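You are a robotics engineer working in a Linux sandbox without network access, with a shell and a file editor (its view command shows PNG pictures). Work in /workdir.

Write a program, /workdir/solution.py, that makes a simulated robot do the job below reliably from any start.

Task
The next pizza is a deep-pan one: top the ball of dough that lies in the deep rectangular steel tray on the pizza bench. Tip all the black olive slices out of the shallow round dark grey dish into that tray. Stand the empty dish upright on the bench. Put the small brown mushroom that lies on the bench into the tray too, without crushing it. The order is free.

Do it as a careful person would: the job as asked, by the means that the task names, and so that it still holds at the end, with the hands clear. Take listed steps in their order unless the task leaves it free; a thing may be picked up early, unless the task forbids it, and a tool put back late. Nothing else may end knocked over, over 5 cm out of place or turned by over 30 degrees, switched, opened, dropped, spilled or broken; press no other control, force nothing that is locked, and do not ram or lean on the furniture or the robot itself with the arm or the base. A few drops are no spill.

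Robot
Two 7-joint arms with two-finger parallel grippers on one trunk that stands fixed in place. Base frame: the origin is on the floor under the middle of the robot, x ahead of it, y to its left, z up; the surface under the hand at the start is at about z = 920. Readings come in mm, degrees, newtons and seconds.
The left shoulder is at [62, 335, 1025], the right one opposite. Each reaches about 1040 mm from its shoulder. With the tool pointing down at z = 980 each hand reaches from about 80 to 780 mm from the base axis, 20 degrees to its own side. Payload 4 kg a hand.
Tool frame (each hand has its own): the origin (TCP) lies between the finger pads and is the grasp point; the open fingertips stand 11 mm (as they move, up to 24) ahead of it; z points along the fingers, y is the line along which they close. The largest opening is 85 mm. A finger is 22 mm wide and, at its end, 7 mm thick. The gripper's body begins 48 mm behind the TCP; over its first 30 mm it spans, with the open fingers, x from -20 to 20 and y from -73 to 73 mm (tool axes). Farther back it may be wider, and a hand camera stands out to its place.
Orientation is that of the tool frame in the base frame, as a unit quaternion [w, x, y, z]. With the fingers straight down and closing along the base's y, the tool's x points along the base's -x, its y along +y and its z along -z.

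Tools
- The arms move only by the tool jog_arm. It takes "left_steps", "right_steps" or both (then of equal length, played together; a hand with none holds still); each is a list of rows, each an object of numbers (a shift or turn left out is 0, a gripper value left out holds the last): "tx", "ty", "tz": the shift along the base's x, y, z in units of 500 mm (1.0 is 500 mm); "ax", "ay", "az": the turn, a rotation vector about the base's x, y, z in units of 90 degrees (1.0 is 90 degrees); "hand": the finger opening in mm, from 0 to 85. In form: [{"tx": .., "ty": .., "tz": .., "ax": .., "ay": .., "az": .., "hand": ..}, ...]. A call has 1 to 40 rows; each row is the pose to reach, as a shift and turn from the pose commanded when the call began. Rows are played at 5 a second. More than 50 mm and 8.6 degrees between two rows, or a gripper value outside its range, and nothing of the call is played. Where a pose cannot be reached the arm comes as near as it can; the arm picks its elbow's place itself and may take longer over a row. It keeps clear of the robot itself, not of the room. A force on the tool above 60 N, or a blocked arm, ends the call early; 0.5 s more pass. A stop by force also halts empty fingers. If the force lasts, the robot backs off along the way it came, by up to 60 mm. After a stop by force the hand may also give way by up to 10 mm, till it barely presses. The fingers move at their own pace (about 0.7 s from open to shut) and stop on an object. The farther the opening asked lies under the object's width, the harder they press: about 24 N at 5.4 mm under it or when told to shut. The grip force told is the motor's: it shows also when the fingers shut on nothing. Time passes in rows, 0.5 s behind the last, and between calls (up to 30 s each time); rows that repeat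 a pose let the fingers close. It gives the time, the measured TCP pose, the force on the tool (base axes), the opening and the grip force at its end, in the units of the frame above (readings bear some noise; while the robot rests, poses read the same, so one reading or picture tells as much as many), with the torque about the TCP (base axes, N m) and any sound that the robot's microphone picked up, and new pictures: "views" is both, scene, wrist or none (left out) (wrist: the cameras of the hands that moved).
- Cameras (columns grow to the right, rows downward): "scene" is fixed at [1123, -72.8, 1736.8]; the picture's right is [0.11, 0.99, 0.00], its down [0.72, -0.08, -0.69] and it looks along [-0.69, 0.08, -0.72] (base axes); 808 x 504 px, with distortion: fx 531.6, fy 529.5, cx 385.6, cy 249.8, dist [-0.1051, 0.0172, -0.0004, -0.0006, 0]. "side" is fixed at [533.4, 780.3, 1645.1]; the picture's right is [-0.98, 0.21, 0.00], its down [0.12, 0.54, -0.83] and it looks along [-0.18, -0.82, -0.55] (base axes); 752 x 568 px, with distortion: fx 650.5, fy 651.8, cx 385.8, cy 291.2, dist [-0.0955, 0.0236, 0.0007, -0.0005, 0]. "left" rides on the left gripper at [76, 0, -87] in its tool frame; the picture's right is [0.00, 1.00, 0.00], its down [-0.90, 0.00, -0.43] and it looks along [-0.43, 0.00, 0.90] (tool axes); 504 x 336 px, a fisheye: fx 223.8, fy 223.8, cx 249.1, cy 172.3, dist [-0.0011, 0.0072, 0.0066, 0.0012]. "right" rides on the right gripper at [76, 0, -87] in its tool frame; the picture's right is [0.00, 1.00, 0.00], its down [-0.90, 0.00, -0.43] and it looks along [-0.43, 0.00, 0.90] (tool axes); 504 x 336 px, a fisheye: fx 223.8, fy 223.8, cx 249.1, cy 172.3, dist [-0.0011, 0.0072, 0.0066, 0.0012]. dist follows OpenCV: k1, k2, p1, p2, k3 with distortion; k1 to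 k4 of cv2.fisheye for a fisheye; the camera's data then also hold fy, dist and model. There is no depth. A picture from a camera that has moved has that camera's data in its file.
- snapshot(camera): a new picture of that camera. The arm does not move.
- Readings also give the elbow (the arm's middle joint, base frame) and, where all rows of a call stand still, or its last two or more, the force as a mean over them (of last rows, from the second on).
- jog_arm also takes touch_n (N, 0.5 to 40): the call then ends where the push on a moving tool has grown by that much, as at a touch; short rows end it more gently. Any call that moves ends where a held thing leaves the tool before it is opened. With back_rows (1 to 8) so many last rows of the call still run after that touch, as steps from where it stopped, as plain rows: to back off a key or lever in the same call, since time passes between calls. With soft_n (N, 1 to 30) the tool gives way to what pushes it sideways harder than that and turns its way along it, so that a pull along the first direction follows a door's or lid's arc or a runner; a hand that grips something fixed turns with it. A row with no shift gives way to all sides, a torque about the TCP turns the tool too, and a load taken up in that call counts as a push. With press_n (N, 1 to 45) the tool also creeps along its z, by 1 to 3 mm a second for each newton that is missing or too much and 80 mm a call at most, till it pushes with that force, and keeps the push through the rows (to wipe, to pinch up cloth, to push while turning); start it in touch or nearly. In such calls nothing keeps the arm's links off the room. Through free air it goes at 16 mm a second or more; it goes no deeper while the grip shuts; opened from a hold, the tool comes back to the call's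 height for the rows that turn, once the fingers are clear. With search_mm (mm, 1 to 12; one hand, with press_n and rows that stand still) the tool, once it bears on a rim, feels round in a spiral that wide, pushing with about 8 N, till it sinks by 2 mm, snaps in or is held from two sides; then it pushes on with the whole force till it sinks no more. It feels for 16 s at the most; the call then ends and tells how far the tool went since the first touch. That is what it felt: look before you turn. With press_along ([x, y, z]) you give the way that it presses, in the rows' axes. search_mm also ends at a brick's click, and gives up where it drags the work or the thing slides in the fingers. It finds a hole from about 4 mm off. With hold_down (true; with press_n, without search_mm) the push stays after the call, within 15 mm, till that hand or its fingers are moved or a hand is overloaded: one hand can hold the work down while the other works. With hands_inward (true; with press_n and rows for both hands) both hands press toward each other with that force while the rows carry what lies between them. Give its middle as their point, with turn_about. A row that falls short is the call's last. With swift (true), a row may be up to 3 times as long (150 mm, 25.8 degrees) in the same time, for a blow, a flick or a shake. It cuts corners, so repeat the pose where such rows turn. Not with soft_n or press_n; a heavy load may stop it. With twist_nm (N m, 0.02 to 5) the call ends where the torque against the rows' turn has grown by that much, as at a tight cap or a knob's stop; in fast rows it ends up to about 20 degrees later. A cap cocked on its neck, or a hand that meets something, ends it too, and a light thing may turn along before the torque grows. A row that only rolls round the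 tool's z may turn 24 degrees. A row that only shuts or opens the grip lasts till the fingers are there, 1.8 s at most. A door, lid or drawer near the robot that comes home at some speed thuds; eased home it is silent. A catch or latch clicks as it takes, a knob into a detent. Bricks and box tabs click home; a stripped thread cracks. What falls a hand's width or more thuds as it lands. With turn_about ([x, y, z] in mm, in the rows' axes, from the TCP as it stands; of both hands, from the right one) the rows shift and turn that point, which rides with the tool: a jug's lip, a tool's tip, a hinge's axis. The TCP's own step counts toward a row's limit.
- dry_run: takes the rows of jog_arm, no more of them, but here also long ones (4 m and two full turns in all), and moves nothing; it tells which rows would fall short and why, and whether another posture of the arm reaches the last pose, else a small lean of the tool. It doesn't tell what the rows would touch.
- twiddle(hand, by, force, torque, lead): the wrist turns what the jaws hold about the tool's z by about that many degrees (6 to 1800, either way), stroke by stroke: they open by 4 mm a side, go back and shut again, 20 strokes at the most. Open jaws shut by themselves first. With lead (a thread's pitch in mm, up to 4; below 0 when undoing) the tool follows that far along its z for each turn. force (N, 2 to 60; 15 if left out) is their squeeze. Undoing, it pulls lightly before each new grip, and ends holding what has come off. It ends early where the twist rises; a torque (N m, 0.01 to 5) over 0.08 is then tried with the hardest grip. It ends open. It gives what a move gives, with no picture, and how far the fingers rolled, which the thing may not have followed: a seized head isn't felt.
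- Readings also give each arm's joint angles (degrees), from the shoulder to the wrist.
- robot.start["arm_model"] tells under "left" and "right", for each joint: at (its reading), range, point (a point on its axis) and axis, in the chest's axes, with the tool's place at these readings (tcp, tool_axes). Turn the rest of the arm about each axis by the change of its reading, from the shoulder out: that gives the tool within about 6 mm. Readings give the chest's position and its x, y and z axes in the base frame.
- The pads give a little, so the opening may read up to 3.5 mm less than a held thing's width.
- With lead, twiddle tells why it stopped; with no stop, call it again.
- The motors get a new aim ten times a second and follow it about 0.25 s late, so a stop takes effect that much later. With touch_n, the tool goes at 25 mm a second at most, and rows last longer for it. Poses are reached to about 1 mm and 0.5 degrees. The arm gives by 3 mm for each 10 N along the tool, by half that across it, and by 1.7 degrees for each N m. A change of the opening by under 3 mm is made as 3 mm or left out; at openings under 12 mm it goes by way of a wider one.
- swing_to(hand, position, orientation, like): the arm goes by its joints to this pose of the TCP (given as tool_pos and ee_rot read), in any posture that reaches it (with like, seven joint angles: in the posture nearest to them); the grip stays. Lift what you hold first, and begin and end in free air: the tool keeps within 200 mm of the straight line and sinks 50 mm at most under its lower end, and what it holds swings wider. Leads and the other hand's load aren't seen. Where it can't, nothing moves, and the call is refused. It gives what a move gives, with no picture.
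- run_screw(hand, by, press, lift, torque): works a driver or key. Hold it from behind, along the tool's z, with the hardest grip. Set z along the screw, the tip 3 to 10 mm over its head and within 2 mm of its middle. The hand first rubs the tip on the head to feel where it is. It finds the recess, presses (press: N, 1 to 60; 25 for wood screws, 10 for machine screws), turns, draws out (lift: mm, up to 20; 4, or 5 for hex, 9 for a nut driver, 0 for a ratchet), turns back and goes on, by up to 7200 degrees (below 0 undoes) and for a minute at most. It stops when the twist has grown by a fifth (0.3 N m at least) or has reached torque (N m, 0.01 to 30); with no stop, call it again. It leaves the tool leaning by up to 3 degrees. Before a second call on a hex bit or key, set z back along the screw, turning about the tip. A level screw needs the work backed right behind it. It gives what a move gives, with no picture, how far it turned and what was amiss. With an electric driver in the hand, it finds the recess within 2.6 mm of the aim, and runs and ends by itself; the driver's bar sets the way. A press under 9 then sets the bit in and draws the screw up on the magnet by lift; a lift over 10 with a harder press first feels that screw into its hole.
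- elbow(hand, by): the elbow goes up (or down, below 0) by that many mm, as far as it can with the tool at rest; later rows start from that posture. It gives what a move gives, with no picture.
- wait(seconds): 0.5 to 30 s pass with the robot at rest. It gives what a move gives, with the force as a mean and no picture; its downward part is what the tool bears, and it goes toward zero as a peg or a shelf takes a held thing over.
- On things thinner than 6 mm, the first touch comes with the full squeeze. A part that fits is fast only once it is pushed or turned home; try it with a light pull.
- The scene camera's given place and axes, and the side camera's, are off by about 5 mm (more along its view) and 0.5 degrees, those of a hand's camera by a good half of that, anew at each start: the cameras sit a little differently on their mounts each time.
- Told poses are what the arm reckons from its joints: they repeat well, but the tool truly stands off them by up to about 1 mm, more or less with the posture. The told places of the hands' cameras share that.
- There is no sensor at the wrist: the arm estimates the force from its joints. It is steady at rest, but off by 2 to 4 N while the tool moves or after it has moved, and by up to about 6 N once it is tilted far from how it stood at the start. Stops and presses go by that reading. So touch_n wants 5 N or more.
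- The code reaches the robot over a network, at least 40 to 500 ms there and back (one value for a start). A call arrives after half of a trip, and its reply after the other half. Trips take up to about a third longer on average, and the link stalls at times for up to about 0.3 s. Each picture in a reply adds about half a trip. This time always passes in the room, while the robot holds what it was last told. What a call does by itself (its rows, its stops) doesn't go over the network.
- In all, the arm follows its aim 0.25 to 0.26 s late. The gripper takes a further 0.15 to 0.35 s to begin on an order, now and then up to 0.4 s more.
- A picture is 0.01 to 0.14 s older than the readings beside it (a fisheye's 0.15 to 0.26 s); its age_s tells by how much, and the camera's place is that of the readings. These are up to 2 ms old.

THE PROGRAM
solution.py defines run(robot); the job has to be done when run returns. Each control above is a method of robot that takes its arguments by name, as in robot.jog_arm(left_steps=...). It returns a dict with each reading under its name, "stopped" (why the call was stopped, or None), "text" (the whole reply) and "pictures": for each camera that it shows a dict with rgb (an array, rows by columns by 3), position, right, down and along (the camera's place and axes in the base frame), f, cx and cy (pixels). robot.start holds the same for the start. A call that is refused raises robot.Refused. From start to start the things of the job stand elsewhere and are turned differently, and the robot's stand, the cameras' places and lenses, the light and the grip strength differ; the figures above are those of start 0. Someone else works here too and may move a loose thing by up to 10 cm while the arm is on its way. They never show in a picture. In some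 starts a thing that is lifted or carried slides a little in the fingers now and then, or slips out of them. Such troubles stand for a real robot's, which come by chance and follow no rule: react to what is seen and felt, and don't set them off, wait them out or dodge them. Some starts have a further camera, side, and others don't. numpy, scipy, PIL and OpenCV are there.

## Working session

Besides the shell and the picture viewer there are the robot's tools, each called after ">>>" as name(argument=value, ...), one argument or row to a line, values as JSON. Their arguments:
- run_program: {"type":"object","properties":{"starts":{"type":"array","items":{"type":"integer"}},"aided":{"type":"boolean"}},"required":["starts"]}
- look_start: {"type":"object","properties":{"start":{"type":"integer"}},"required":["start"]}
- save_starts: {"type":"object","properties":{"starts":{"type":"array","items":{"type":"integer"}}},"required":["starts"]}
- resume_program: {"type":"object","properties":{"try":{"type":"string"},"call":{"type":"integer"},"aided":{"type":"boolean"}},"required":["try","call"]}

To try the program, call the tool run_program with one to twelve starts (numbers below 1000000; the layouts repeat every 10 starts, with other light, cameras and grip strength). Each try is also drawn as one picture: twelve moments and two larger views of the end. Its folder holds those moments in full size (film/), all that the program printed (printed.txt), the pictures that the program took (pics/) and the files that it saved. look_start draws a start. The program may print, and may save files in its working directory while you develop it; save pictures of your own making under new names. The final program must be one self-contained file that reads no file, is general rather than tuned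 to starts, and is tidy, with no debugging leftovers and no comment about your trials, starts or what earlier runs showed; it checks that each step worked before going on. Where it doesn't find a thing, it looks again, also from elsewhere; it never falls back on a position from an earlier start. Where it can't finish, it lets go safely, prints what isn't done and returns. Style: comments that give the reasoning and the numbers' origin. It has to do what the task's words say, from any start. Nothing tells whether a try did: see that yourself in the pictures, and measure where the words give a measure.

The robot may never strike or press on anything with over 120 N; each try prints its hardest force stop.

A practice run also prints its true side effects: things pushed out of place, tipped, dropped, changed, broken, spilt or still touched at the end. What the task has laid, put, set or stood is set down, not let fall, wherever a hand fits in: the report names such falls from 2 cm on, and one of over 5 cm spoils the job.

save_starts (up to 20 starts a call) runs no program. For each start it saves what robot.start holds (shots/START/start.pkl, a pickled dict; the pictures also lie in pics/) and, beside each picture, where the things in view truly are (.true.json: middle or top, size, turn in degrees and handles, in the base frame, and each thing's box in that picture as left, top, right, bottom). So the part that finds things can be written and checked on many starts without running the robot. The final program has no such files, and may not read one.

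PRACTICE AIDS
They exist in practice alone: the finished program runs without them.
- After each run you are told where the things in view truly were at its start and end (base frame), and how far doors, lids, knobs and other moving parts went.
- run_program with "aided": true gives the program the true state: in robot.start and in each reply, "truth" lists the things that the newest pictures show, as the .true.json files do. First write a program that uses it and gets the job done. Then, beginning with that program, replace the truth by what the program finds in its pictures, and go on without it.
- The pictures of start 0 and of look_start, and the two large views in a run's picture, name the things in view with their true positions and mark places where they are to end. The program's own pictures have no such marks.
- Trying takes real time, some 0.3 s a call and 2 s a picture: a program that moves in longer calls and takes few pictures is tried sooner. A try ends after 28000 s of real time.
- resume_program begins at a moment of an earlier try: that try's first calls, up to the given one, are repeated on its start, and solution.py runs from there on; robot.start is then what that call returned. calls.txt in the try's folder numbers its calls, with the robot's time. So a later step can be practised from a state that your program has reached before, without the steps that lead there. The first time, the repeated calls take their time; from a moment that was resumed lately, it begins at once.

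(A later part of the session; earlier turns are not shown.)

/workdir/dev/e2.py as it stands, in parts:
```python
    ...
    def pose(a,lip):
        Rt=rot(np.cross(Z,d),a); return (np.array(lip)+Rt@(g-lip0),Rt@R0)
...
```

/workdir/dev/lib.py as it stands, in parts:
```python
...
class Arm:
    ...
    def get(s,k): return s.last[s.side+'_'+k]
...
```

View /workdir/v/a.png

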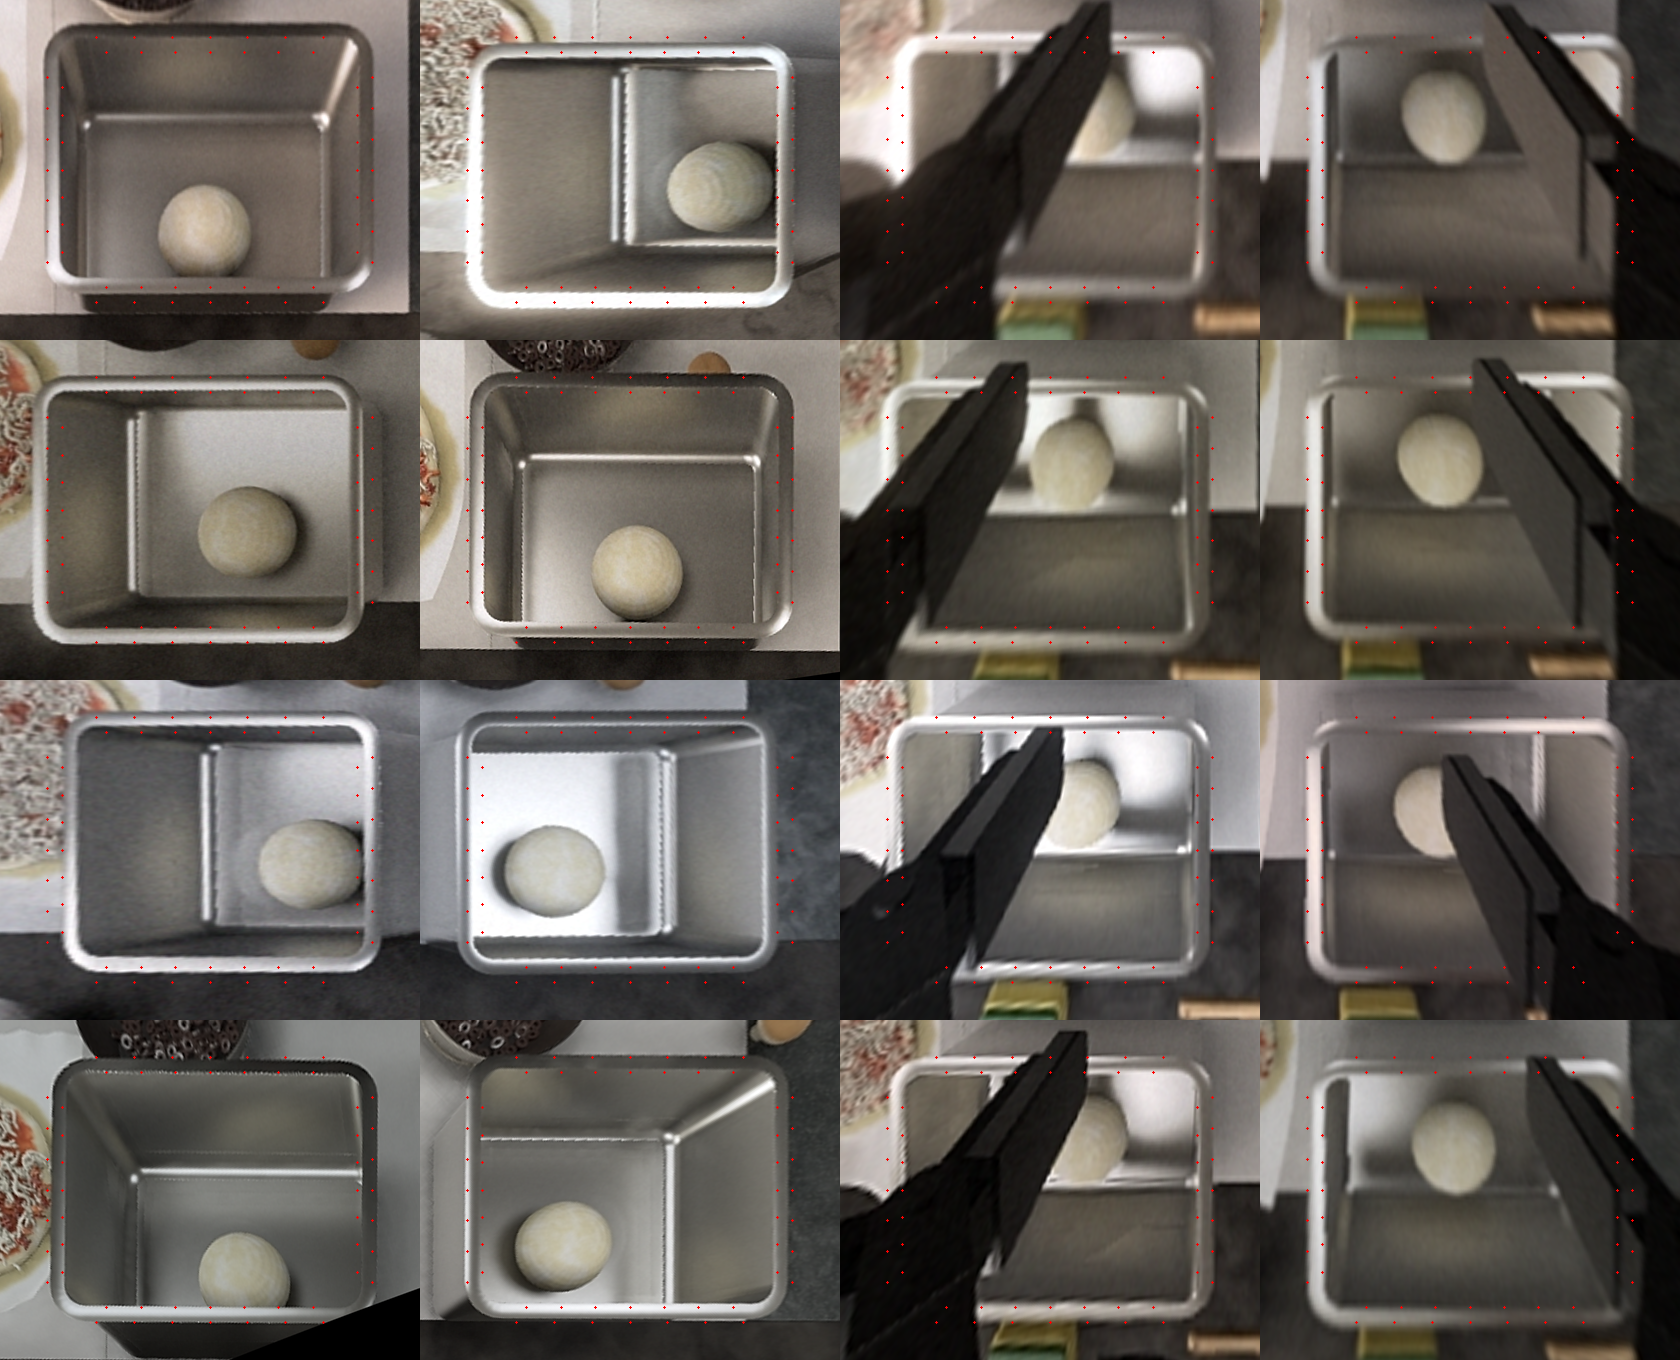

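```bash
cd /workdir; mkdir -p src; cat > src/a_head.py <<'E'
"""Top the deep-pan pizza: mushroom and olive slices into the tray, the empty dish back on the bench.

The mushroom goes first, so that it is set down on a clear floor and no finger presses on olives.
The dish is then pinched by its wall, tipped with its lip just inside the tray and stood back.
Things may be moved, or slide in the fingers, at any time: so every approach goes in short
stages with a new look after each, and what is held is measured again before it is relied on.

Units are mm, degrees and newtons. A pose is a pair (place, rotation matrix) in the base frame.
"""
import itertools

import cv2
import numpy as np
from scipy import ndimage, optimize
from scipy.spatial.transform import Rotation

X, Y, Z = np.eye(3)
DOWN = np.diag([-1.0, 1.0, -1.0])  # fingers straight down, closing along the base's y

# The things' sizes, measured in close pictures; heights count from the bench top.
BENCH_Z = 920.0         # given with the task
DISH_RADIUS = 95.5      # outer edge of the rim
DISH_HEIGHT = 46.0
DISH_FOOT = 68.0        # radius of the flat bottom
WALL_LEAN = 29.0        # of the dish's wall from the vertical, from the three figures above
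TRAY_HALF = np.array([162.5, 132.5])  # outer edge of the flange: a GN 1/2 pan, 325 x 265
TRAY_CORNER = 35.0      # radius of that edge's corners
TRAY_FLANGE = 15.0
TRAY_DRAFT = 12.0       # the walls stand this much farther in at the floor than at the top
TRAY_HEIGHT = 100.0
DOUGH_RADIUS = 50.0
DOUGH_HEIGHT = 50.0
CAP_RADIUS = 25.0       # of the mushroom
CAP_LEVEL = 27.0        # height of the middle of its cap
TRAY_Z = BENCH_Z + TRAY_HEIGHT
RIM_Z = BENCH_Z + DISH_HEIGHT


class Trouble(Exception):
    """A step could not be done or did not work."""


# ---------------------------------------------------------------- geometry

def turn(axis, degrees):
    return Rotation.from_rotvec(np.radians(degrees) * axis / np.linalg.norm(axis)).as_matrix()


def compose(a, b):
    """Pose b, given in the frame of pose a, in the frame that a is given in."""
    return a[0] + a[1] @ b[0], a[1] @ b[1]


def inverse(pose):
    return -pose[1].T @ pose[0], pose[1].T


def place(pose, points):
    return points @ pose[1].T + pose[0]


def shifted(pose, by):
    return pose[0] + by, pose[1]


def backed(pose, mm):
    """The tool's pose drawn back along its fingers."""
    return shifted(pose, -mm * pose[1][:, 2])


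def apart(a, b):
    return float(np.linalg.norm(np.subtract(a[:2], b[:2])))


def circle(radius, count=72):
    """Points and outward normals of a level circle round the origin."""
    angle = np.linspace(0, 2 * np.pi, count, endpoint=False)
    normal = np.c_[np.cos(angle), np.sin(angle), np.zeros(count)]
    return radius * normal, normal


def flange():
    """Points and outward normals along both edges of the tray's flange, in the tray's frame."""
    core = np.r_[TRAY_HALF - TRAY_CORNER, 0]
    feet, normals = [], []
    for axis, side in itertools.product((0, 1), (-1, 1)):
        normal, along = side * np.eye(3)[axis], np.eye(3)[1 - axis]
        for step in np.linspace(-1, 1, int(core[1 - axis] / 2)):
            feet.append((normal + step * along) * core)
            normals.append(normal)
    for normal in circle(1, 36)[1] @ turn(Z, 5).T:
        feet.append(np.sign(normal) * core)
        normals.append(normal)
    feet, normals = np.array(feet), np.array(normals)
    return (np.vstack([feet + TRAY_CORNER * normals, feet + (TRAY_CORNER - TRAY_FLANGE) * normals]),
            np.vstack([normals, normals]))


def tray_pose(tray):
    """The frame in the middle of the tray's opening; a tray is (x, y, yaw of its long side)."""
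    return np.array([tray[0], tray[1], TRAY_Z]), turn(Z, tray[2])


def gripper_blocks(opening):
    """The gripper as convex blocks in the tool frame, each as its 8 corners.

    The figures are the task's; those behind 78 mm were read off pictures of the hand."""
    def block(near, far):
        return np.array([(x, y, z) for xs, ys, z in (near, far) for x in xs for y in ys], float)

    half = opening / 2
    tip = 24 - 13 * (opening / 85) ** 2  # the fingertips swing forward as they shut
    knuckle = 58 + 15 * opening / 85
    blocks = [block(((-20, 20), (-knuckle, knuckle), -48), ((-20, 20), (-knuckle, knuckle), -78)),
              block(((-60, 95), (-22, 22), -78), ((-60, 95), (-22, 22), -130)),
              block(((-38, 38), (-knuckle, knuckle), -78), ((-38, 75), (-45, 45), -165))]
    for side in (-1, 1):
        blocks.append(block(((-11, 11), (side * half, side * (half + 7)), tip),
                            ((-11, 11), (side * half, side * (half + 14)), tip - 38)))
        blocks.append(block(((-20, 20), (side * half, side * (half + 24)), tip - 38),
                            ((-20, 20), (side * 10, side * knuckle), -55)))
    return blocks


E
cat > src/b_vision.py <<'E'
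# ---------------------------------------------------------------- pictures

class View:
    """One picture with its camera; for a hand's camera also the tool's pose and opening."""

    def __init__(self, name, picture, tool=None, opening=None):
        self.name, self.camera, self.tool = name, picture, tool
        self.position = np.array(picture["position"], float)
        self.axes = np.array([picture["right"], picture["down"], picture["along"]], float)
        self.rgb = cv2.GaussianBlur(picture["rgb"].astype(np.float32), (0, 0), 0.7)
        # In the logarithm an edge counts alike in light and shade; the 20 tames the grain in black.
        self.grey = np.log(self.rgb.mean(axis=2) + 20)
        self.free = np.ones(self.grey.shape, np.uint8)
        if picture.get("model") == "fisheye":
            rows, columns = np.indices(self.grey.shape)
            self.free[np.hypot(columns - picture["cx"], rows - picture["cy"]) > 0.47 * self.grey.shape[1]] = 0
        if tool is not None:
            blocks = gripper_blocks(opening)
            for block in blocks[:1] + blocks[3:]:
                hull = cv2.convexHull(self.project(place(tool, block)).astype(np.int32))
                cv2.fillConvexPoly(self.free, hull, 0)
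            self.free = cv2.erode(self.free, np.ones((7, 7), np.uint8))

    def project(self, points):
        """Pixels of points in the base frame; far outside the picture for what lies beside the lens."""
        camera = self.camera
        x, y, z = np.moveaxis((points - self.position) @ self.axes.T, -1, 0)
        k = list(camera.get("dist", [])) + [0] * 5
        radius = np.hypot(x, y) + 1e-9
        angle = np.arctan2(radius, z)
        if camera.get("model") == "fisheye":
            angle = np.minimum(angle, 1.5)
            scale = angle * np.polyval([k[3], k[2], k[1], k[0], 1], angle ** 2) / radius
            u, v = x * scale, y * scale
        else:
            scale = np.tan(np.minimum(angle, 0.95)) / radius  # beyond that the lens model folds back
            x, y = x * scale, y * scale
            r2 = x * x + y * y
            scale = np.polyval([k[4], k[1], k[0], 1], r2)
            u = x * scale + 2 * k[2] * x * y + k[3] * (r2 + 2 * x * x)
            v = y * scale + 2 * k[3] * x * y + k[2] * (r2 + 2 * y * y)
        return np.stack([camera["cx"] + camera["f"] * u,
                         camera["cy"] + camera.get("fy", camera["f"]) * v], axis=-1).astype(np.float32)

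    def sample(self, image, pixels):
        """The image's values at an array of pixels, and whether the room is seen there."""
        if pixels.ndim == 2:
            return tuple(a[0] for a in self.sample(image, pixels[None]))
        return (cv2.remap(image, pixels, None, cv2.INTER_LINEAR, borderMode=cv2.BORDER_REPLICATE),
                cv2.remap(self.free, pixels, None, cv2.INTER_NEAREST) > 0)

    def error(self, point):
        """How far off this camera may put a point: the task's figures for its mount, plus a pixel."""
        distance = np.linalg.norm(point - self.position)
        mount, slant = (3.0, 0.005) if self.tool is not None else (6.0, 0.009)
        return mount + distance * (slant + 1 / self.camera["f"])

    def outline_score(self, points, normals, reach=1.0):
        """The share of an outline that lies on edges running along it, and the share that is seen."""
        pixels = self.project(points)
        along = self.project(points + normals[1] if isinstance(normals, tuple) else points) - pixels
        along /= np.linalg.norm(along, axis=-1, keepdims=True) + 1e-9
        across = along[..., ::-1] * np.float32([1, -1])
        values, seen = self.sample(self.grey, np.stack(
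            [pixels + reach * across, pixels - reach * across, pixels + reach * along, pixels - reach * along]))
        step, drift = (values[0] - values[1]) ** 2, (values[2] - values[3]) ** 2
        seen = seen.all(axis=0)
        return float(np.mean(seen * (step - drift) / (step + drift + EDGE ** 2))), float(seen.mean())
E
echo
```

```text
(no output)
```

```bash
cd /workdir; ls; ls src dev v | head -100; cat src/a_head.py; cat src/b_vision.py
```

```text
dev
pics
runs
shots
solution.py
src
start0
v
dev:
crop.py
e1.py
e2.py
e3.py
e4.py
e5.py
hand.py
k2.py
k3.py
kin.py
lib.py
mont.py
ov.py
rect.py
show3.py

src:
a_head.py
b_vision.py

v:
a.png
b.png
"""Top the deep-pan pizza: mushroom and olive slices into the tray, the empty dish back on the bench.

The mushroom goes first, so that it is set down on a clear floor and no finger presses on olives.
The dish is then pinched by its wall, tipped with its lip just inside the tray and stood back.
Things may be moved, or slide in the fingers, at any time: so every approach goes in short
stages with a new look after each, and what is held is measured again before it is relied on.

Units are mm, degrees and newtons. A pose is a pair (place, rotation matrix) in the base frame.
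"""
import itertools

import cv2
import numpy as np
from scipy import ndimage, optimize
from scipy.spatial.transform import Rotation

X, Y, Z = np.eye(3)
DOWN = np.diag([-1.0, 1.0, -1.0])  # fingers straight down, closing along the base's y

# The things' sizes, measured in close pictures; heights count from the bench top.
BENCH_Z = 920.0         # given with the task
DISH_RADIUS = 95.5      # outer edge of the rim
DISH_HEIGHT = 46.0
DISH_FOOT = 68.0        # radius of the flat bottom
WALL_LEAN = 29.0        # of the dish's wall from the vertical, from the three figures above
TRAY_HALF = np.array([162.5, 132.5])  # outer edge of the flange: a GN 1/2 pan, 325 x 265
TRAY_CORNER = 35.0      # radius of that edge's corners
TRAY_FLANGE = 15.0
TRAY_DRAFT = 12.0       # the walls stand this much farther in at the floor than at the top
TRAY_HEIGHT = 100.0
DOUGH_RADIUS = 50.0
DOUGH_HEIGHT = 50.0
CAP_RADIUS = 25.0       # of the mushroom
CAP_LEVEL = 27.0        # height of the middle of its cap
TRAY_Z = BENCH_Z + TRAY_HEIGHT
RIM_Z = BENCH_Z + DISH_HEIGHT


class Trouble(Exception):
    """A step could not be done or did not work."""


# ---------------------------------------------------------------- geometry

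def turn(axis, degrees):
    return Rotation.from_rotvec(np.radians(degrees) * axis / np.linalg.norm(axis)).as_matrix()


def compose(a, b):
    """Pose b, given in the frame of pose a, in the frame that a is given in."""
    return a[0] + a[1] @ b[0], a[1] @ b[1]


def inverse(pose):
    return -pose[1].T @ pose[0], pose[1].T


def place(pose, points):
    return points @ pose[1].T + pose[0]


def shifted(pose, by):
    return pose[0] + by, pose[1]


def backed(pose, mm):
    """The tool's pose drawn back along its fingers."""
    return shifted(pose, -mm * pose[1][:, 2])


def apart(a, b):
    return float(np.linalg.norm(np.subtract(a[:2], b[:2])))


def circle(radius, count=72):
    """Points and outward normals of a level circle round the origin."""
    angle = np.linspace(0, 2 * np.pi, count, endpoint=False)
    normal = np.c_[np.cos(angle), np.sin(angle), np.zeros(count)]
    return radius * normal, normal


def flange():
    """Points and outward normals along both edges of the tray's flange, in the tray's frame."""
    core = np.r_[TRAY_HALF - TRAY_CORNER, 0]
    feet, normals = [], []
    for axis, side in itertools.product((0, 1), (-1, 1)):
        normal, along = side * np.eye(3)[axis], np.eye(3)[1 - axis]
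        for step in np.linspace(-1, 1, int(core[1 - axis] / 2)):
            feet.append((normal + step * along) * core)
            normals.append(normal)
    for normal in circle(1, 36)[1] @ turn(Z, 5).T:
        feet.append(np.sign(normal) * core)
        normals.append(normal)
    feet, normals = np.array(feet), np.array(normals)
    return (np.vstack([feet + TRAY_CORNER * normals, feet + (TRAY_CORNER - TRAY_FLANGE) * normals]),
            np.vstack([normals, normals]))


def tray_pose(tray):
    """The frame in the middle of the tray's opening; a tray is (x, y, yaw of its long side)."""
    return np.array([tray[0], tray[1], TRAY_Z]), turn(Z, tray[2])


def gripper_blocks(opening):
    """The gripper as convex blocks in the tool frame, each as its 8 corners.

    The figures are the task's; those behind 78 mm were read off pictures of the hand."""
    def block(near, far):
        return np.array([(x, y, z) for xs, ys, z in (near, far) for x in xs for y in ys], float)

    half = opening / 2
    tip = 24 - 13 * (opening / 85) ** 2  # the fingertips swing forward as they shut
    knuckle = 58 + 15 * opening / 85
    blocks = [block(((-20, 20), (-knuckle, knuckle), -48), ((-20, 20), (-knuckle, knuckle), -78)),
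              block(((-60, 95), (-22, 22), -78), ((-60, 95), (-22, 22), -130)),
              block(((-38, 38), (-knuckle, knuckle), -78), ((-38, 75), (-45, 45), -165))]
    for side in (-1, 1):
        blocks.append(block(((-11, 11), (side * half, side * (half + 7)), tip),
                            ((-11, 11), (side * half, side * (half + 14)), tip - 38)))
        blocks.append(block(((-20, 20), (side * half, side * (half + 24)), tip - 38),
                            ((-20, 20), (side * 10, side * knuckle), -55)))
    return blocks


# ---------------------------------------------------------------- pictures

class View:
    """One picture with its camera; for a hand's camera also the tool's pose and opening."""

    def __init__(self, name, picture, tool=None, opening=None):
        self.name, self.camera, self.tool = name, picture, tool
        self.position = np.array(picture["position"], float)
        self.axes = np.array([picture["right"], picture["down"], picture["along"]], float)
        self.rgb = cv2.GaussianBlur(picture["rgb"].astype(np.float32), (0, 0), 0.7)
        # In the logarithm an edge counts alike in light and shade; the 20 tames the grain in black.
        self.grey = np.log(self.rgb.mean(axis=2) + 20)
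        self.free = np.ones(self.grey.shape, np.uint8)
        if picture.get("model") == "fisheye":
            rows, columns = np.indices(self.grey.shape)
            self.free[np.hypot(columns - picture["cx"], rows - picture["cy"]) > 0.47 * self.grey.shape[1]] = 0
        if tool is not None:
            blocks = gripper_blocks(opening)
            for block in blocks[:1] + blocks[3:]:
                hull = cv2.convexHull(self.project(place(tool, block)).astype(np.int32))
                cv2.fillConvexPoly(self.free, hull, 0)
            self.free = cv2.erode(self.free, np.ones((7, 7), np.uint8))

    def project(self, points):
        """Pixels of points in the base frame; far outside the picture for what lies beside the lens."""
        camera = self.camera
        x, y, z = np.moveaxis((points - self.position) @ self.axes.T, -1, 0)
        k = list(camera.get("dist", [])) + [0] * 5
        radius = np.hypot(x, y) + 1e-9
        angle = np.arctan2(radius, z)
        if camera.get("model") == "fisheye":
            angle = np.minimum(angle, 1.5)
            scale = angle * np.polyval([k[3], k[2], k[1], k[0], 1], angle ** 2) / radius
            u, v = x * scale, y * scale
        else:
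            scale = np.tan(np.minimum(angle, 0.95)) / radius  # beyond that the lens model folds back
            x, y = x * scale, y * scale
            r2 = x * x + y * y
            scale = np.polyval([k[4], k[1], k[0], 1], r2)
            u = x * scale + 2 * k[2] * x * y + k[3] * (r2 + 2 * x * x)
            v = y * scale + 2 * k[3] * x * y + k[2] * (r2 + 2 * y * y)
        return np.stack([camera["cx"] + camera["f"] * u,
                         camera["cy"] + camera.get("fy", camera["f"]) * v], axis=-1).astype(np.float32)

    def sample(self, image, pixels):
        """The image's values at an array of pixels, and whether the room is seen there."""
        if pixels.ndim == 2:
            return tuple(a[0] for a in self.sample(image, pixels[None]))
        return (cv2.remap(image, pixels, None, cv2.INTER_LINEAR, borderMode=cv2.BORDER_REPLICATE),
                cv2.remap(self.free, pixels, None, cv2.INTER_NEAREST) > 0)

    def error(self, point):
        """How far off this camera may put a point: the task's figures for its mount, plus a pixel."""
        distance = np.linalg.norm(point - self.position)
        mount, slant = (3.0, 0.005) if self.tool is not None else (6.0, 0.009)
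        return mount + distance * (slant + 1 / self.camera["f"])

    def outline_score(self, points, normals, reach=1.0):
        """The share of an outline that lies on edges running along it, and the share that is seen."""
        pixels = self.project(points)
        along = self.project(points + normals[1] if isinstance(normals, tuple) else points) - pixels
        along /= np.linalg.norm(along, axis=-1, keepdims=True) + 1e-9
        across = along[..., ::-1] * np.float32([1, -1])
        values, seen = self.sample(self.grey, np.stack(
            [pixels + reach * across, pixels - reach * across, pixels + reach * along, pixels - reach * along]))
        step, drift = (values[0] - values[1]) ** 2, (values[2] - values[3]) ** 2
        seen = seen.all(axis=0)
        return float(np.mean(seen * (step - drift) / (step + drift + EDGE ** 2))), float(seen.mean())
```

```bash
cd /workdir; cat dev/lib.py; cat dev/e5.py; cat dev/kin.py; cat dev/mont.py
```

```text
import numpy as np, cv2, pickle
from scipy.spatial.transform import Rotation as Rot
def q2R(q): return Rot.from_quat([q[1],q[2],q[3],q[0]]).as_matrix()
def R2q(R):
    x,y,z,w=Rot.from_matrix(R).as_quat(); return [float(w),float(x),float(y),float(z)]
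def rot(axis,deg):
    a=np.array(axis,float); return Rot.from_rotvec(a/np.linalg.norm(a)*np.radians(deg)).as_matrix()
DOWN=np.diag([-1.,1,-1])
X,Y,Z=np.eye(3); VERB=False
def project(c,P):
    P=np.asarray(P,float); d=P-np.asarray(c['position'])
    x,y,z=d@np.asarray(c['right']),d@np.asarray(c['down']),d@np.asarray(c['along'])
    k=c['dist']
    if c['model']=='fisheye':
        r=np.hypot(x,y)+1e-9; t=np.arctan2(r,z); t2=t*t
        s=t*(1+t2*(k[0]+t2*(k[1]+t2*(k[2]+t2*k[3]))))/r
        u,v=x*s,y*s
    else:
        x,y=x/z,y/z; r2=x*x+y*y; s=1+r2*(k[0]+r2*(k[1]+r2*k[4]))
        u=x*s+2*k[2]*x*y+k[3]*(r2+2*x*x); v=y*s+k[2]*(r2+2*y*y)+2*k[3]*x*y
    return np.stack([c['cx']+c['f']*u,c['cy']+c['fy']*v],-1)
def rays(c,uv):
    uv=np.asarray(uv,float); u=(uv[...,0]-c['cx'])/c['f']; v=(uv[...,1]-c['cy'])/c['fy']; k=c['dist']
    if c['model']=='fisheye':
        td=np.hypot(u,v)+1e-9; t=td.copy()
        for _ in range(10):
            t2=t*t; t=td/(1+t2*(k[0]+t2*(k[1]+t2*(k[2]+t2*k[3]))))
        d=np.stack([u/td*np.sin(t),v/td*np.sin(t),np.cos(t)],-1)
    else:
        x,y=u.copy(),v.copy()
        for _ in range(15):
            r2=x*x+y*y; s=1+r2*(k[0]+r2*(k[1]+r2*k[4]))
            x,y=(u-2*k[2]*x*y-k[3]*(r2+2*x*x))/s,(v-k[2]*(r2+2*y*y)-2*k[3]*x*y)/s
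        d=np.stack([x,y,np.ones_like(x)],-1); d/=np.linalg.norm(d,axis=-1,keepdims=True)
    return d@np.array([c['right'],c['down'],c['along']])
class Arm:
    def __init__(s,robot,side,log):
        s.r=robot; s.side=side; s.last=robot.start; s.log=log; s.sync()
    def sync(s):
        s.p=np.array(s.last[s.side+'_tool_pos'],float); s.R=q2R(s.last[s.side+'_ee_rot'])
    def get(s,k): return s.last[s.side+'_'+k]
    def rows(s,way,mm=40,deg=8):
        rows=[]; p,R=s.p,s.R
        for w in way:
            p1,R1=np.array(w[0],float),w[1]
            rv=Rot.from_matrix(R1@R.T).as_rotvec()
            n=max(1,int(np.ceil(max(np.linalg.norm(p1-p)/mm,np.degrees(np.linalg.norm(rv))/deg))))
            for i in range(1,n+1):
                rows.append((p+(p1-p)*i/n,Rot.from_rotvec(rv*i/n).as_matrix()@R,w[2] if len(w)>2 else None))
            p,R=p1,R1
        return rows
    def fmt(s,rows):
        out=[]
        for p,R,h in rows:
            t=(p-s.p)/500; a=Rot.from_matrix(R@s.R.T).as_rotvec()/(np.pi/2)
            d=dict(zip(['tx','ty','tz','ax','ay','az'],map(float,[*t,*a])))
            if h is not None: d['hand']=float(h)
            out.append(d)
        return out
    def go(s,way,mm=40,deg=8,views=None,tag='',**kw):
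        rows=s.rows(way,mm,deg)
        while rows:
            part,rows=rows[:40],rows[40:]
            a={s.side+'_steps':s.fmt(part)}
            if views and not rows: a['views']=views
            s.last=s.r.jog_arm(**a,**kw)
            if s.last['stopped']:
                print('STOP',s.last['stopped']); s.sync(); break
            s.p,s.R=part[-1][:2]
            extra=[k+': '+str(v) for k,v in s.last.items() if len(k)>24 and 'joints allow' not in k or 'sound' in k]
            if extra: print('NOTE',extra)
            if np.linalg.norm(np.array(s.get('tool_pos'))-s.p)>6: print('OFF',np.array(s.get('tool_pos'))-s.p); s.sync(); break
        s.report(tag)
        return s.last
    def report(s,tag):
        e=np.array(s.get('tool_pos'))-s.p; er=np.degrees(Rot.from_matrix(q2R(s.get('ee_rot'))@s.R.T).as_rotvec())
        if VERB: print(f"{tag:10s} t={s.last['time_s']} {s.side} p={s.get('tool_pos')} e={e.round(1)} er={er.round(1)} F={s.get('ft_force')} M={s.get('moment')} w={s.get('width')} g={s.get('finger_force')} q={s.get('joint angles')}")
        s.log.append((tag,s.last))
def truth(rep): return {t['name']:t for t in (rep['truth']['things'] if isinstance(rep['truth'],dict) else rep['truth'])}

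def gripR(uaz,lean,flip):
    u=rot(Z,uaz)@X
    z=-np.sin(np.radians(lean))*u-np.cos(np.radians(lean))*Z
    x=np.cross(Z,u)*flip
    return u,np.c_[x,np.cross(z,x),z]
def run(robot):
    log=[]
    try: main(robot,log)
    finally: pickle.dump(log,open('log.pkl','wb'))
def dish_grip(sg,phi,psi,lean=29,depth=12):
    """tool pose in the dish frame (origin rim centre, +x = lip direction). sg=+1 left arm, -1 right"""
    u=rot(Z,sg*phi)@X; L=np.radians(lean)
    g=np.sin(L)*u+np.cos(L)*Z; t=np.cross(Z,u)*-sg
    if phi<0 or True: pass
    w=np.cos(np.radians(psi))*g+np.sin(np.radians(psi))*t
    x=np.sin(np.radians(psi))*g-np.cos(np.radians(psi))*t
    z=-w
    return u*93.5-g*depth,np.c_[x,np.cross(z,x),z]
def dish_pose(lip,az,tilt):
    R=rot(Z,az)@rot(Y,tilt); return np.array(lip,float)-R@X*95,R
def main(robot,log):
    A=Arm(robot,'right',log)
    gp,gR=dish_grip(-1,150,0)
    R=rot(Z,-30); g,R0=np.array([355,-114,966.])+R@gp,R@gR
    for k in (110,95,80,65,50,40,30,20,10,0):
        A.go([(g-R0[:,2]*k,R0,20)],mm=15.1,views='wrist' if k in(110,30) else None)
        d=truth(A.last)['stoneware dish']
        print(k,A.last['time_s'],A.get('tool_pos'),A.get('width'),A.get('joint angles'),d['centre'],d['tilt'],d['yaw'])
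import numpy as np,pickle
from lib import *
S=pickle.load(open('/workdir/shots/0/start.pkl','rb'))
def fk(side,q,S=S):
    m=S['arm_model'][side]; R=np.eye(3); t=np.zeros(3); pts=[];axs=[]
    for a,p,q0,qi in zip(m['axis'],m['point'],m['at'],q):
        a=np.array(a);p=np.array(p)
        pts.append(R@p+t); axs.append(R@a)
        Ri=rot(a,qi-q0); t=t+R@(p-Ri@p); R=R@Ri
    c=np.array(S['chest position'])
    return R@np.array(m['tcp'])+t+c, R@np.array(m['tool_axes']).T, np.array(pts)+c, np.array(axs)
def ik(side,p,R,q0,it=60):
    q=np.array(q0,float); lim=np.array(S['arm_model'][side]['range'])
    for _ in range(it):
        pp,RR,pts,axs=fk(side,q)
        e=np.r_[(p-pp)/300,Rot.from_matrix(R@RR.T).as_rotvec()]
        if np.linalg.norm(e)<1e-3: break
        J=np.vstack([np.cross(axs,pp-pts).T/300,axs.T])
        free=np.ones(7,bool)
        for _ in range(3):
            Jf=J*free; dq=np.degrees(Jf.T@np.linalg.solve(Jf@Jf.T+1e-3*np.eye(6),e))
            bad=((q+dq<lim[:,0])|(q+dq>lim[:,1]))&free
            if not bad.any(): break
            free&=~bad
        dq*=min(1,10/max(1e-9,abs(dq).max()))
        q=np.clip(q+dq,lim[:,0],lim[:,1])
    return q,np.linalg.norm(e[:3])*300,np.degrees(np.linalg.norm(e[3:]))
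def path(side,way,q=None,verbose=True):
    q=np.array(S['arm_model'][side]['at']) if q is None else q
    p,R,_,_=fk(side,q); lim=np.array(S['arm_model'][side]['range'])
    for p1,R1 in way:
        p1=np.array(p1,float); rv=Rot.from_matrix(R1@R.T).as_rotvec(); n=max(1,int(max(np.linalg.norm(p1-p)/20,np.degrees(np.linalg.norm(rv))/5))); worst=0
        for i in range(1,n+1):
            q,ep,er=ik(side,p+(p1-p)*i/n,Rot.from_rotvec(rv*i/n).as_matrix()@R,q); worst=max(worst,ep+er)
        p,R=p1,R1
        if verbose: print(p1.round(),q.round(),'err',round(worst,1),'elbow',fk(side,q)[2][3].round(),'wrist',fk(side,q)[2][5].round())
    return q
if __name__=='__main__':
    for side,sg in (('right',1),('left',-1)):
      for c,t in (([350,-113],[610,-30]),([450,-13],[710,70]),([354,25],[610,20])):
        print(side,c)
        # grip on the side away from the arm
        for az in (0,):
            u=rot(Z,az)@np.array([0,sg,0.]); tang=np.cross(u,Z)
            g=np.r_[c,955]+u*88
            R0=rot(tang,-30)@rot(Z,az)@DOWN
            way=[(g+[0,0,100],R0),(g,R0),(g+[0,0,120],R0)]
            for a in (0,30,60,90,120):
                u2=np.array([0,sg,0.]); tg=np.cross(u2,Z)
                lip=np.r_[t,1040]
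                Rt=rot(tg,a); way.append((lip+Rt@(u2*180),Rt@rot(Z,-az)@R0))
            path(side,way)
import cv2, numpy as np, sys
def mont(imgs, cols, scale=1.0):
    h=max(i.shape[0] for i in imgs); w=max(i.shape[1] for i in imgs)
    rows=(len(imgs)+cols-1)//cols
    M=np.zeros((rows*h,cols*w,3),np.uint8)
    for k,i in enumerate(imgs):
        M[(k//cols)*h:(k//cols)*h+i.shape[0],(k%cols)*w:(k%cols)*w+i.shape[1]]=i
    if scale!=1: M=cv2.resize(M,None,fx=scale,fy=scale,interpolation=cv2.INTER_AREA if scale<1 else cv2.INTER_CUBIC)
    return M
if __name__=='__main__':
    out,cols,scale=sys.argv[1],int(sys.argv[2]),float(sys.argv[3])
    imgs=[]
    for f in sys.argv[4:]:
        i=cv2.imread(f); cv2.putText(i,f[-32:],(4,14),0,0.45,(0,255,255),1); imgs.append(i)
    cv2.imwrite(out,mont(imgs,cols,scale))
```

```bash
cd /workdir; python3 dev/mont.py v/a.png 2 1.0 shots/0/pics/000_scene.png shots/0/pics/000_side.png shots/0/pics/000_left.png shots/0/pics/000_right.png; cat shots/0/pics/000_scene.true.json | head -c 3000; cat dev/rect.py; cat dev/hand.py
```

```text
{"time_s": 0.0, "things": [{"name": "stoneware dish", "centre": [376.0, -92.0, 943.0], "size": [193.0, 190.0, 46.0], "yaw": 98.0, "tilt": 0, "foot_top_z": [920.0, 966.0], "box": [284, 212, 381, 286]}, {"name": "dough tray", "centre": [660.0, -30.0, 970.0], "size": [325.0, 265.0, 100.0], "yaw": 90.0, "tilt": 0, "foot_top_z": [920.0, 1020.0], "box": [272, 276, 496, 444]}, {"name": "pizza bench", "top": [677.0, -360.0, 920.0], "size": [1880.0, 726.0], "yaw": 90.0}, {"name": "mushroom", "centre": [316.0, 215.0, 942.0], "size": [50.0, 50.0, 44.0], "yaw": -165.0, "tilt": 0, "foot_top_z": [920.0, 964.0], "box": [464, 208, 487, 229]}]}import sys,json; sys.path.insert(0,'dev')
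from lib import *
from mont import mont
out=[]
for i in (0,3,6,18):
    s=pickle.load(open(f'shots/{i}/start.pkl','rb'))
    t={x['name']:x for x in json.load(open(f'shots/{i}/pics/000_scene.true.json'))['things']}['dough tray']['centre']
    for cam in ('scene','side','left','right'):
        c=s['pictures'][cam]
        y,x=np.meshgrid(np.arange(-210,210,1.),np.arange(-170,170,1.))
        uv=project(c,np.stack([x+t[0],y+t[1],0*x+1020],-1)).astype(np.float32)
        im=cv2.remap(c['rgb'][:,:,::-1],uv[...,0],uv[...,1],cv2.INTER_CUBIC)
        for a,b in ((162.5,132.5),(147.5,117.5)):
            for k in np.linspace(-1,1,7):
                for p in ((k*a*.7,b),(k*a*.7,-b),(a,k*b*.7),(-a,k*b*.7)): cv2.circle(im,(int(p[0]+210),int(p[1]+170)),1,(0,0,255),-1)
        out.append(im)
cv2.imwrite('v/a.png',mont(out,4))
import sys; sys.path.insert(0,'dev')
from lib import *
from mont import mont
out=[]
cands=[]
for i in range(20):
    s=pickle.load(open(f'shots/{i}/start.pkl','rb'))
    for cam in('scene','side'):
        for h in('left','right'):
            c=s['pictures'][cam]; p=np.array(s[h+'_tool_pos']); v=c['position']-p-[0,0,100]; d=np.linalg.norm(v); v/=d
            u=project(c,p+[0,0,250])
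            if 0<u[0]<c['rgb'].shape[1] and 0<u[1]: cands.append((i,cam,h,v,d))
for ax,key in ((0,lambda a:-abs(a[3][1])+a[4]/3000),(1,lambda a:-abs(a[3][0])+a[4]/3000)):
    for i,cam,h,v,d in sorted(cands,key=key)[:2 if ax==0 else 1]:
        s=pickle.load(open(f'shots/{i}/start.pkl','rb')); c=s['pictures'][cam]; p=np.array(s[h+'_tool_pos']); R=q2R(s[h+'_ee_rot'])
        a,z=np.meshgrid(np.arange(-130,130,.5),np.arange(-270,50,.5))
        P=p+a[...,None]*R[:,ax]+z[...,None]*R[:,2]
        uv=project(c,P).astype(np.float32)
        im=cv2.remap((255*(c['rgb'][:,:,::-1]/255)**0.6).astype(np.uint8),uv[...,0],uv[...,1],cv2.INTER_CUBIC)
        for k in range(-120,130,20):
            for j in range(-260,50,20): cv2.circle(im,((k+130)*2,(j+270)*2),2,(0,0,255) if k%100==0 or j%100==0 else (0,255,0),-1)
        cv2.putText(im,f'{i} {cam} {h} {v.round(2)}',(4,14),0,.5,(0,255,255),1)
        out.append(im)
cv2.imwrite('v/a.png',mont(out,3))
```

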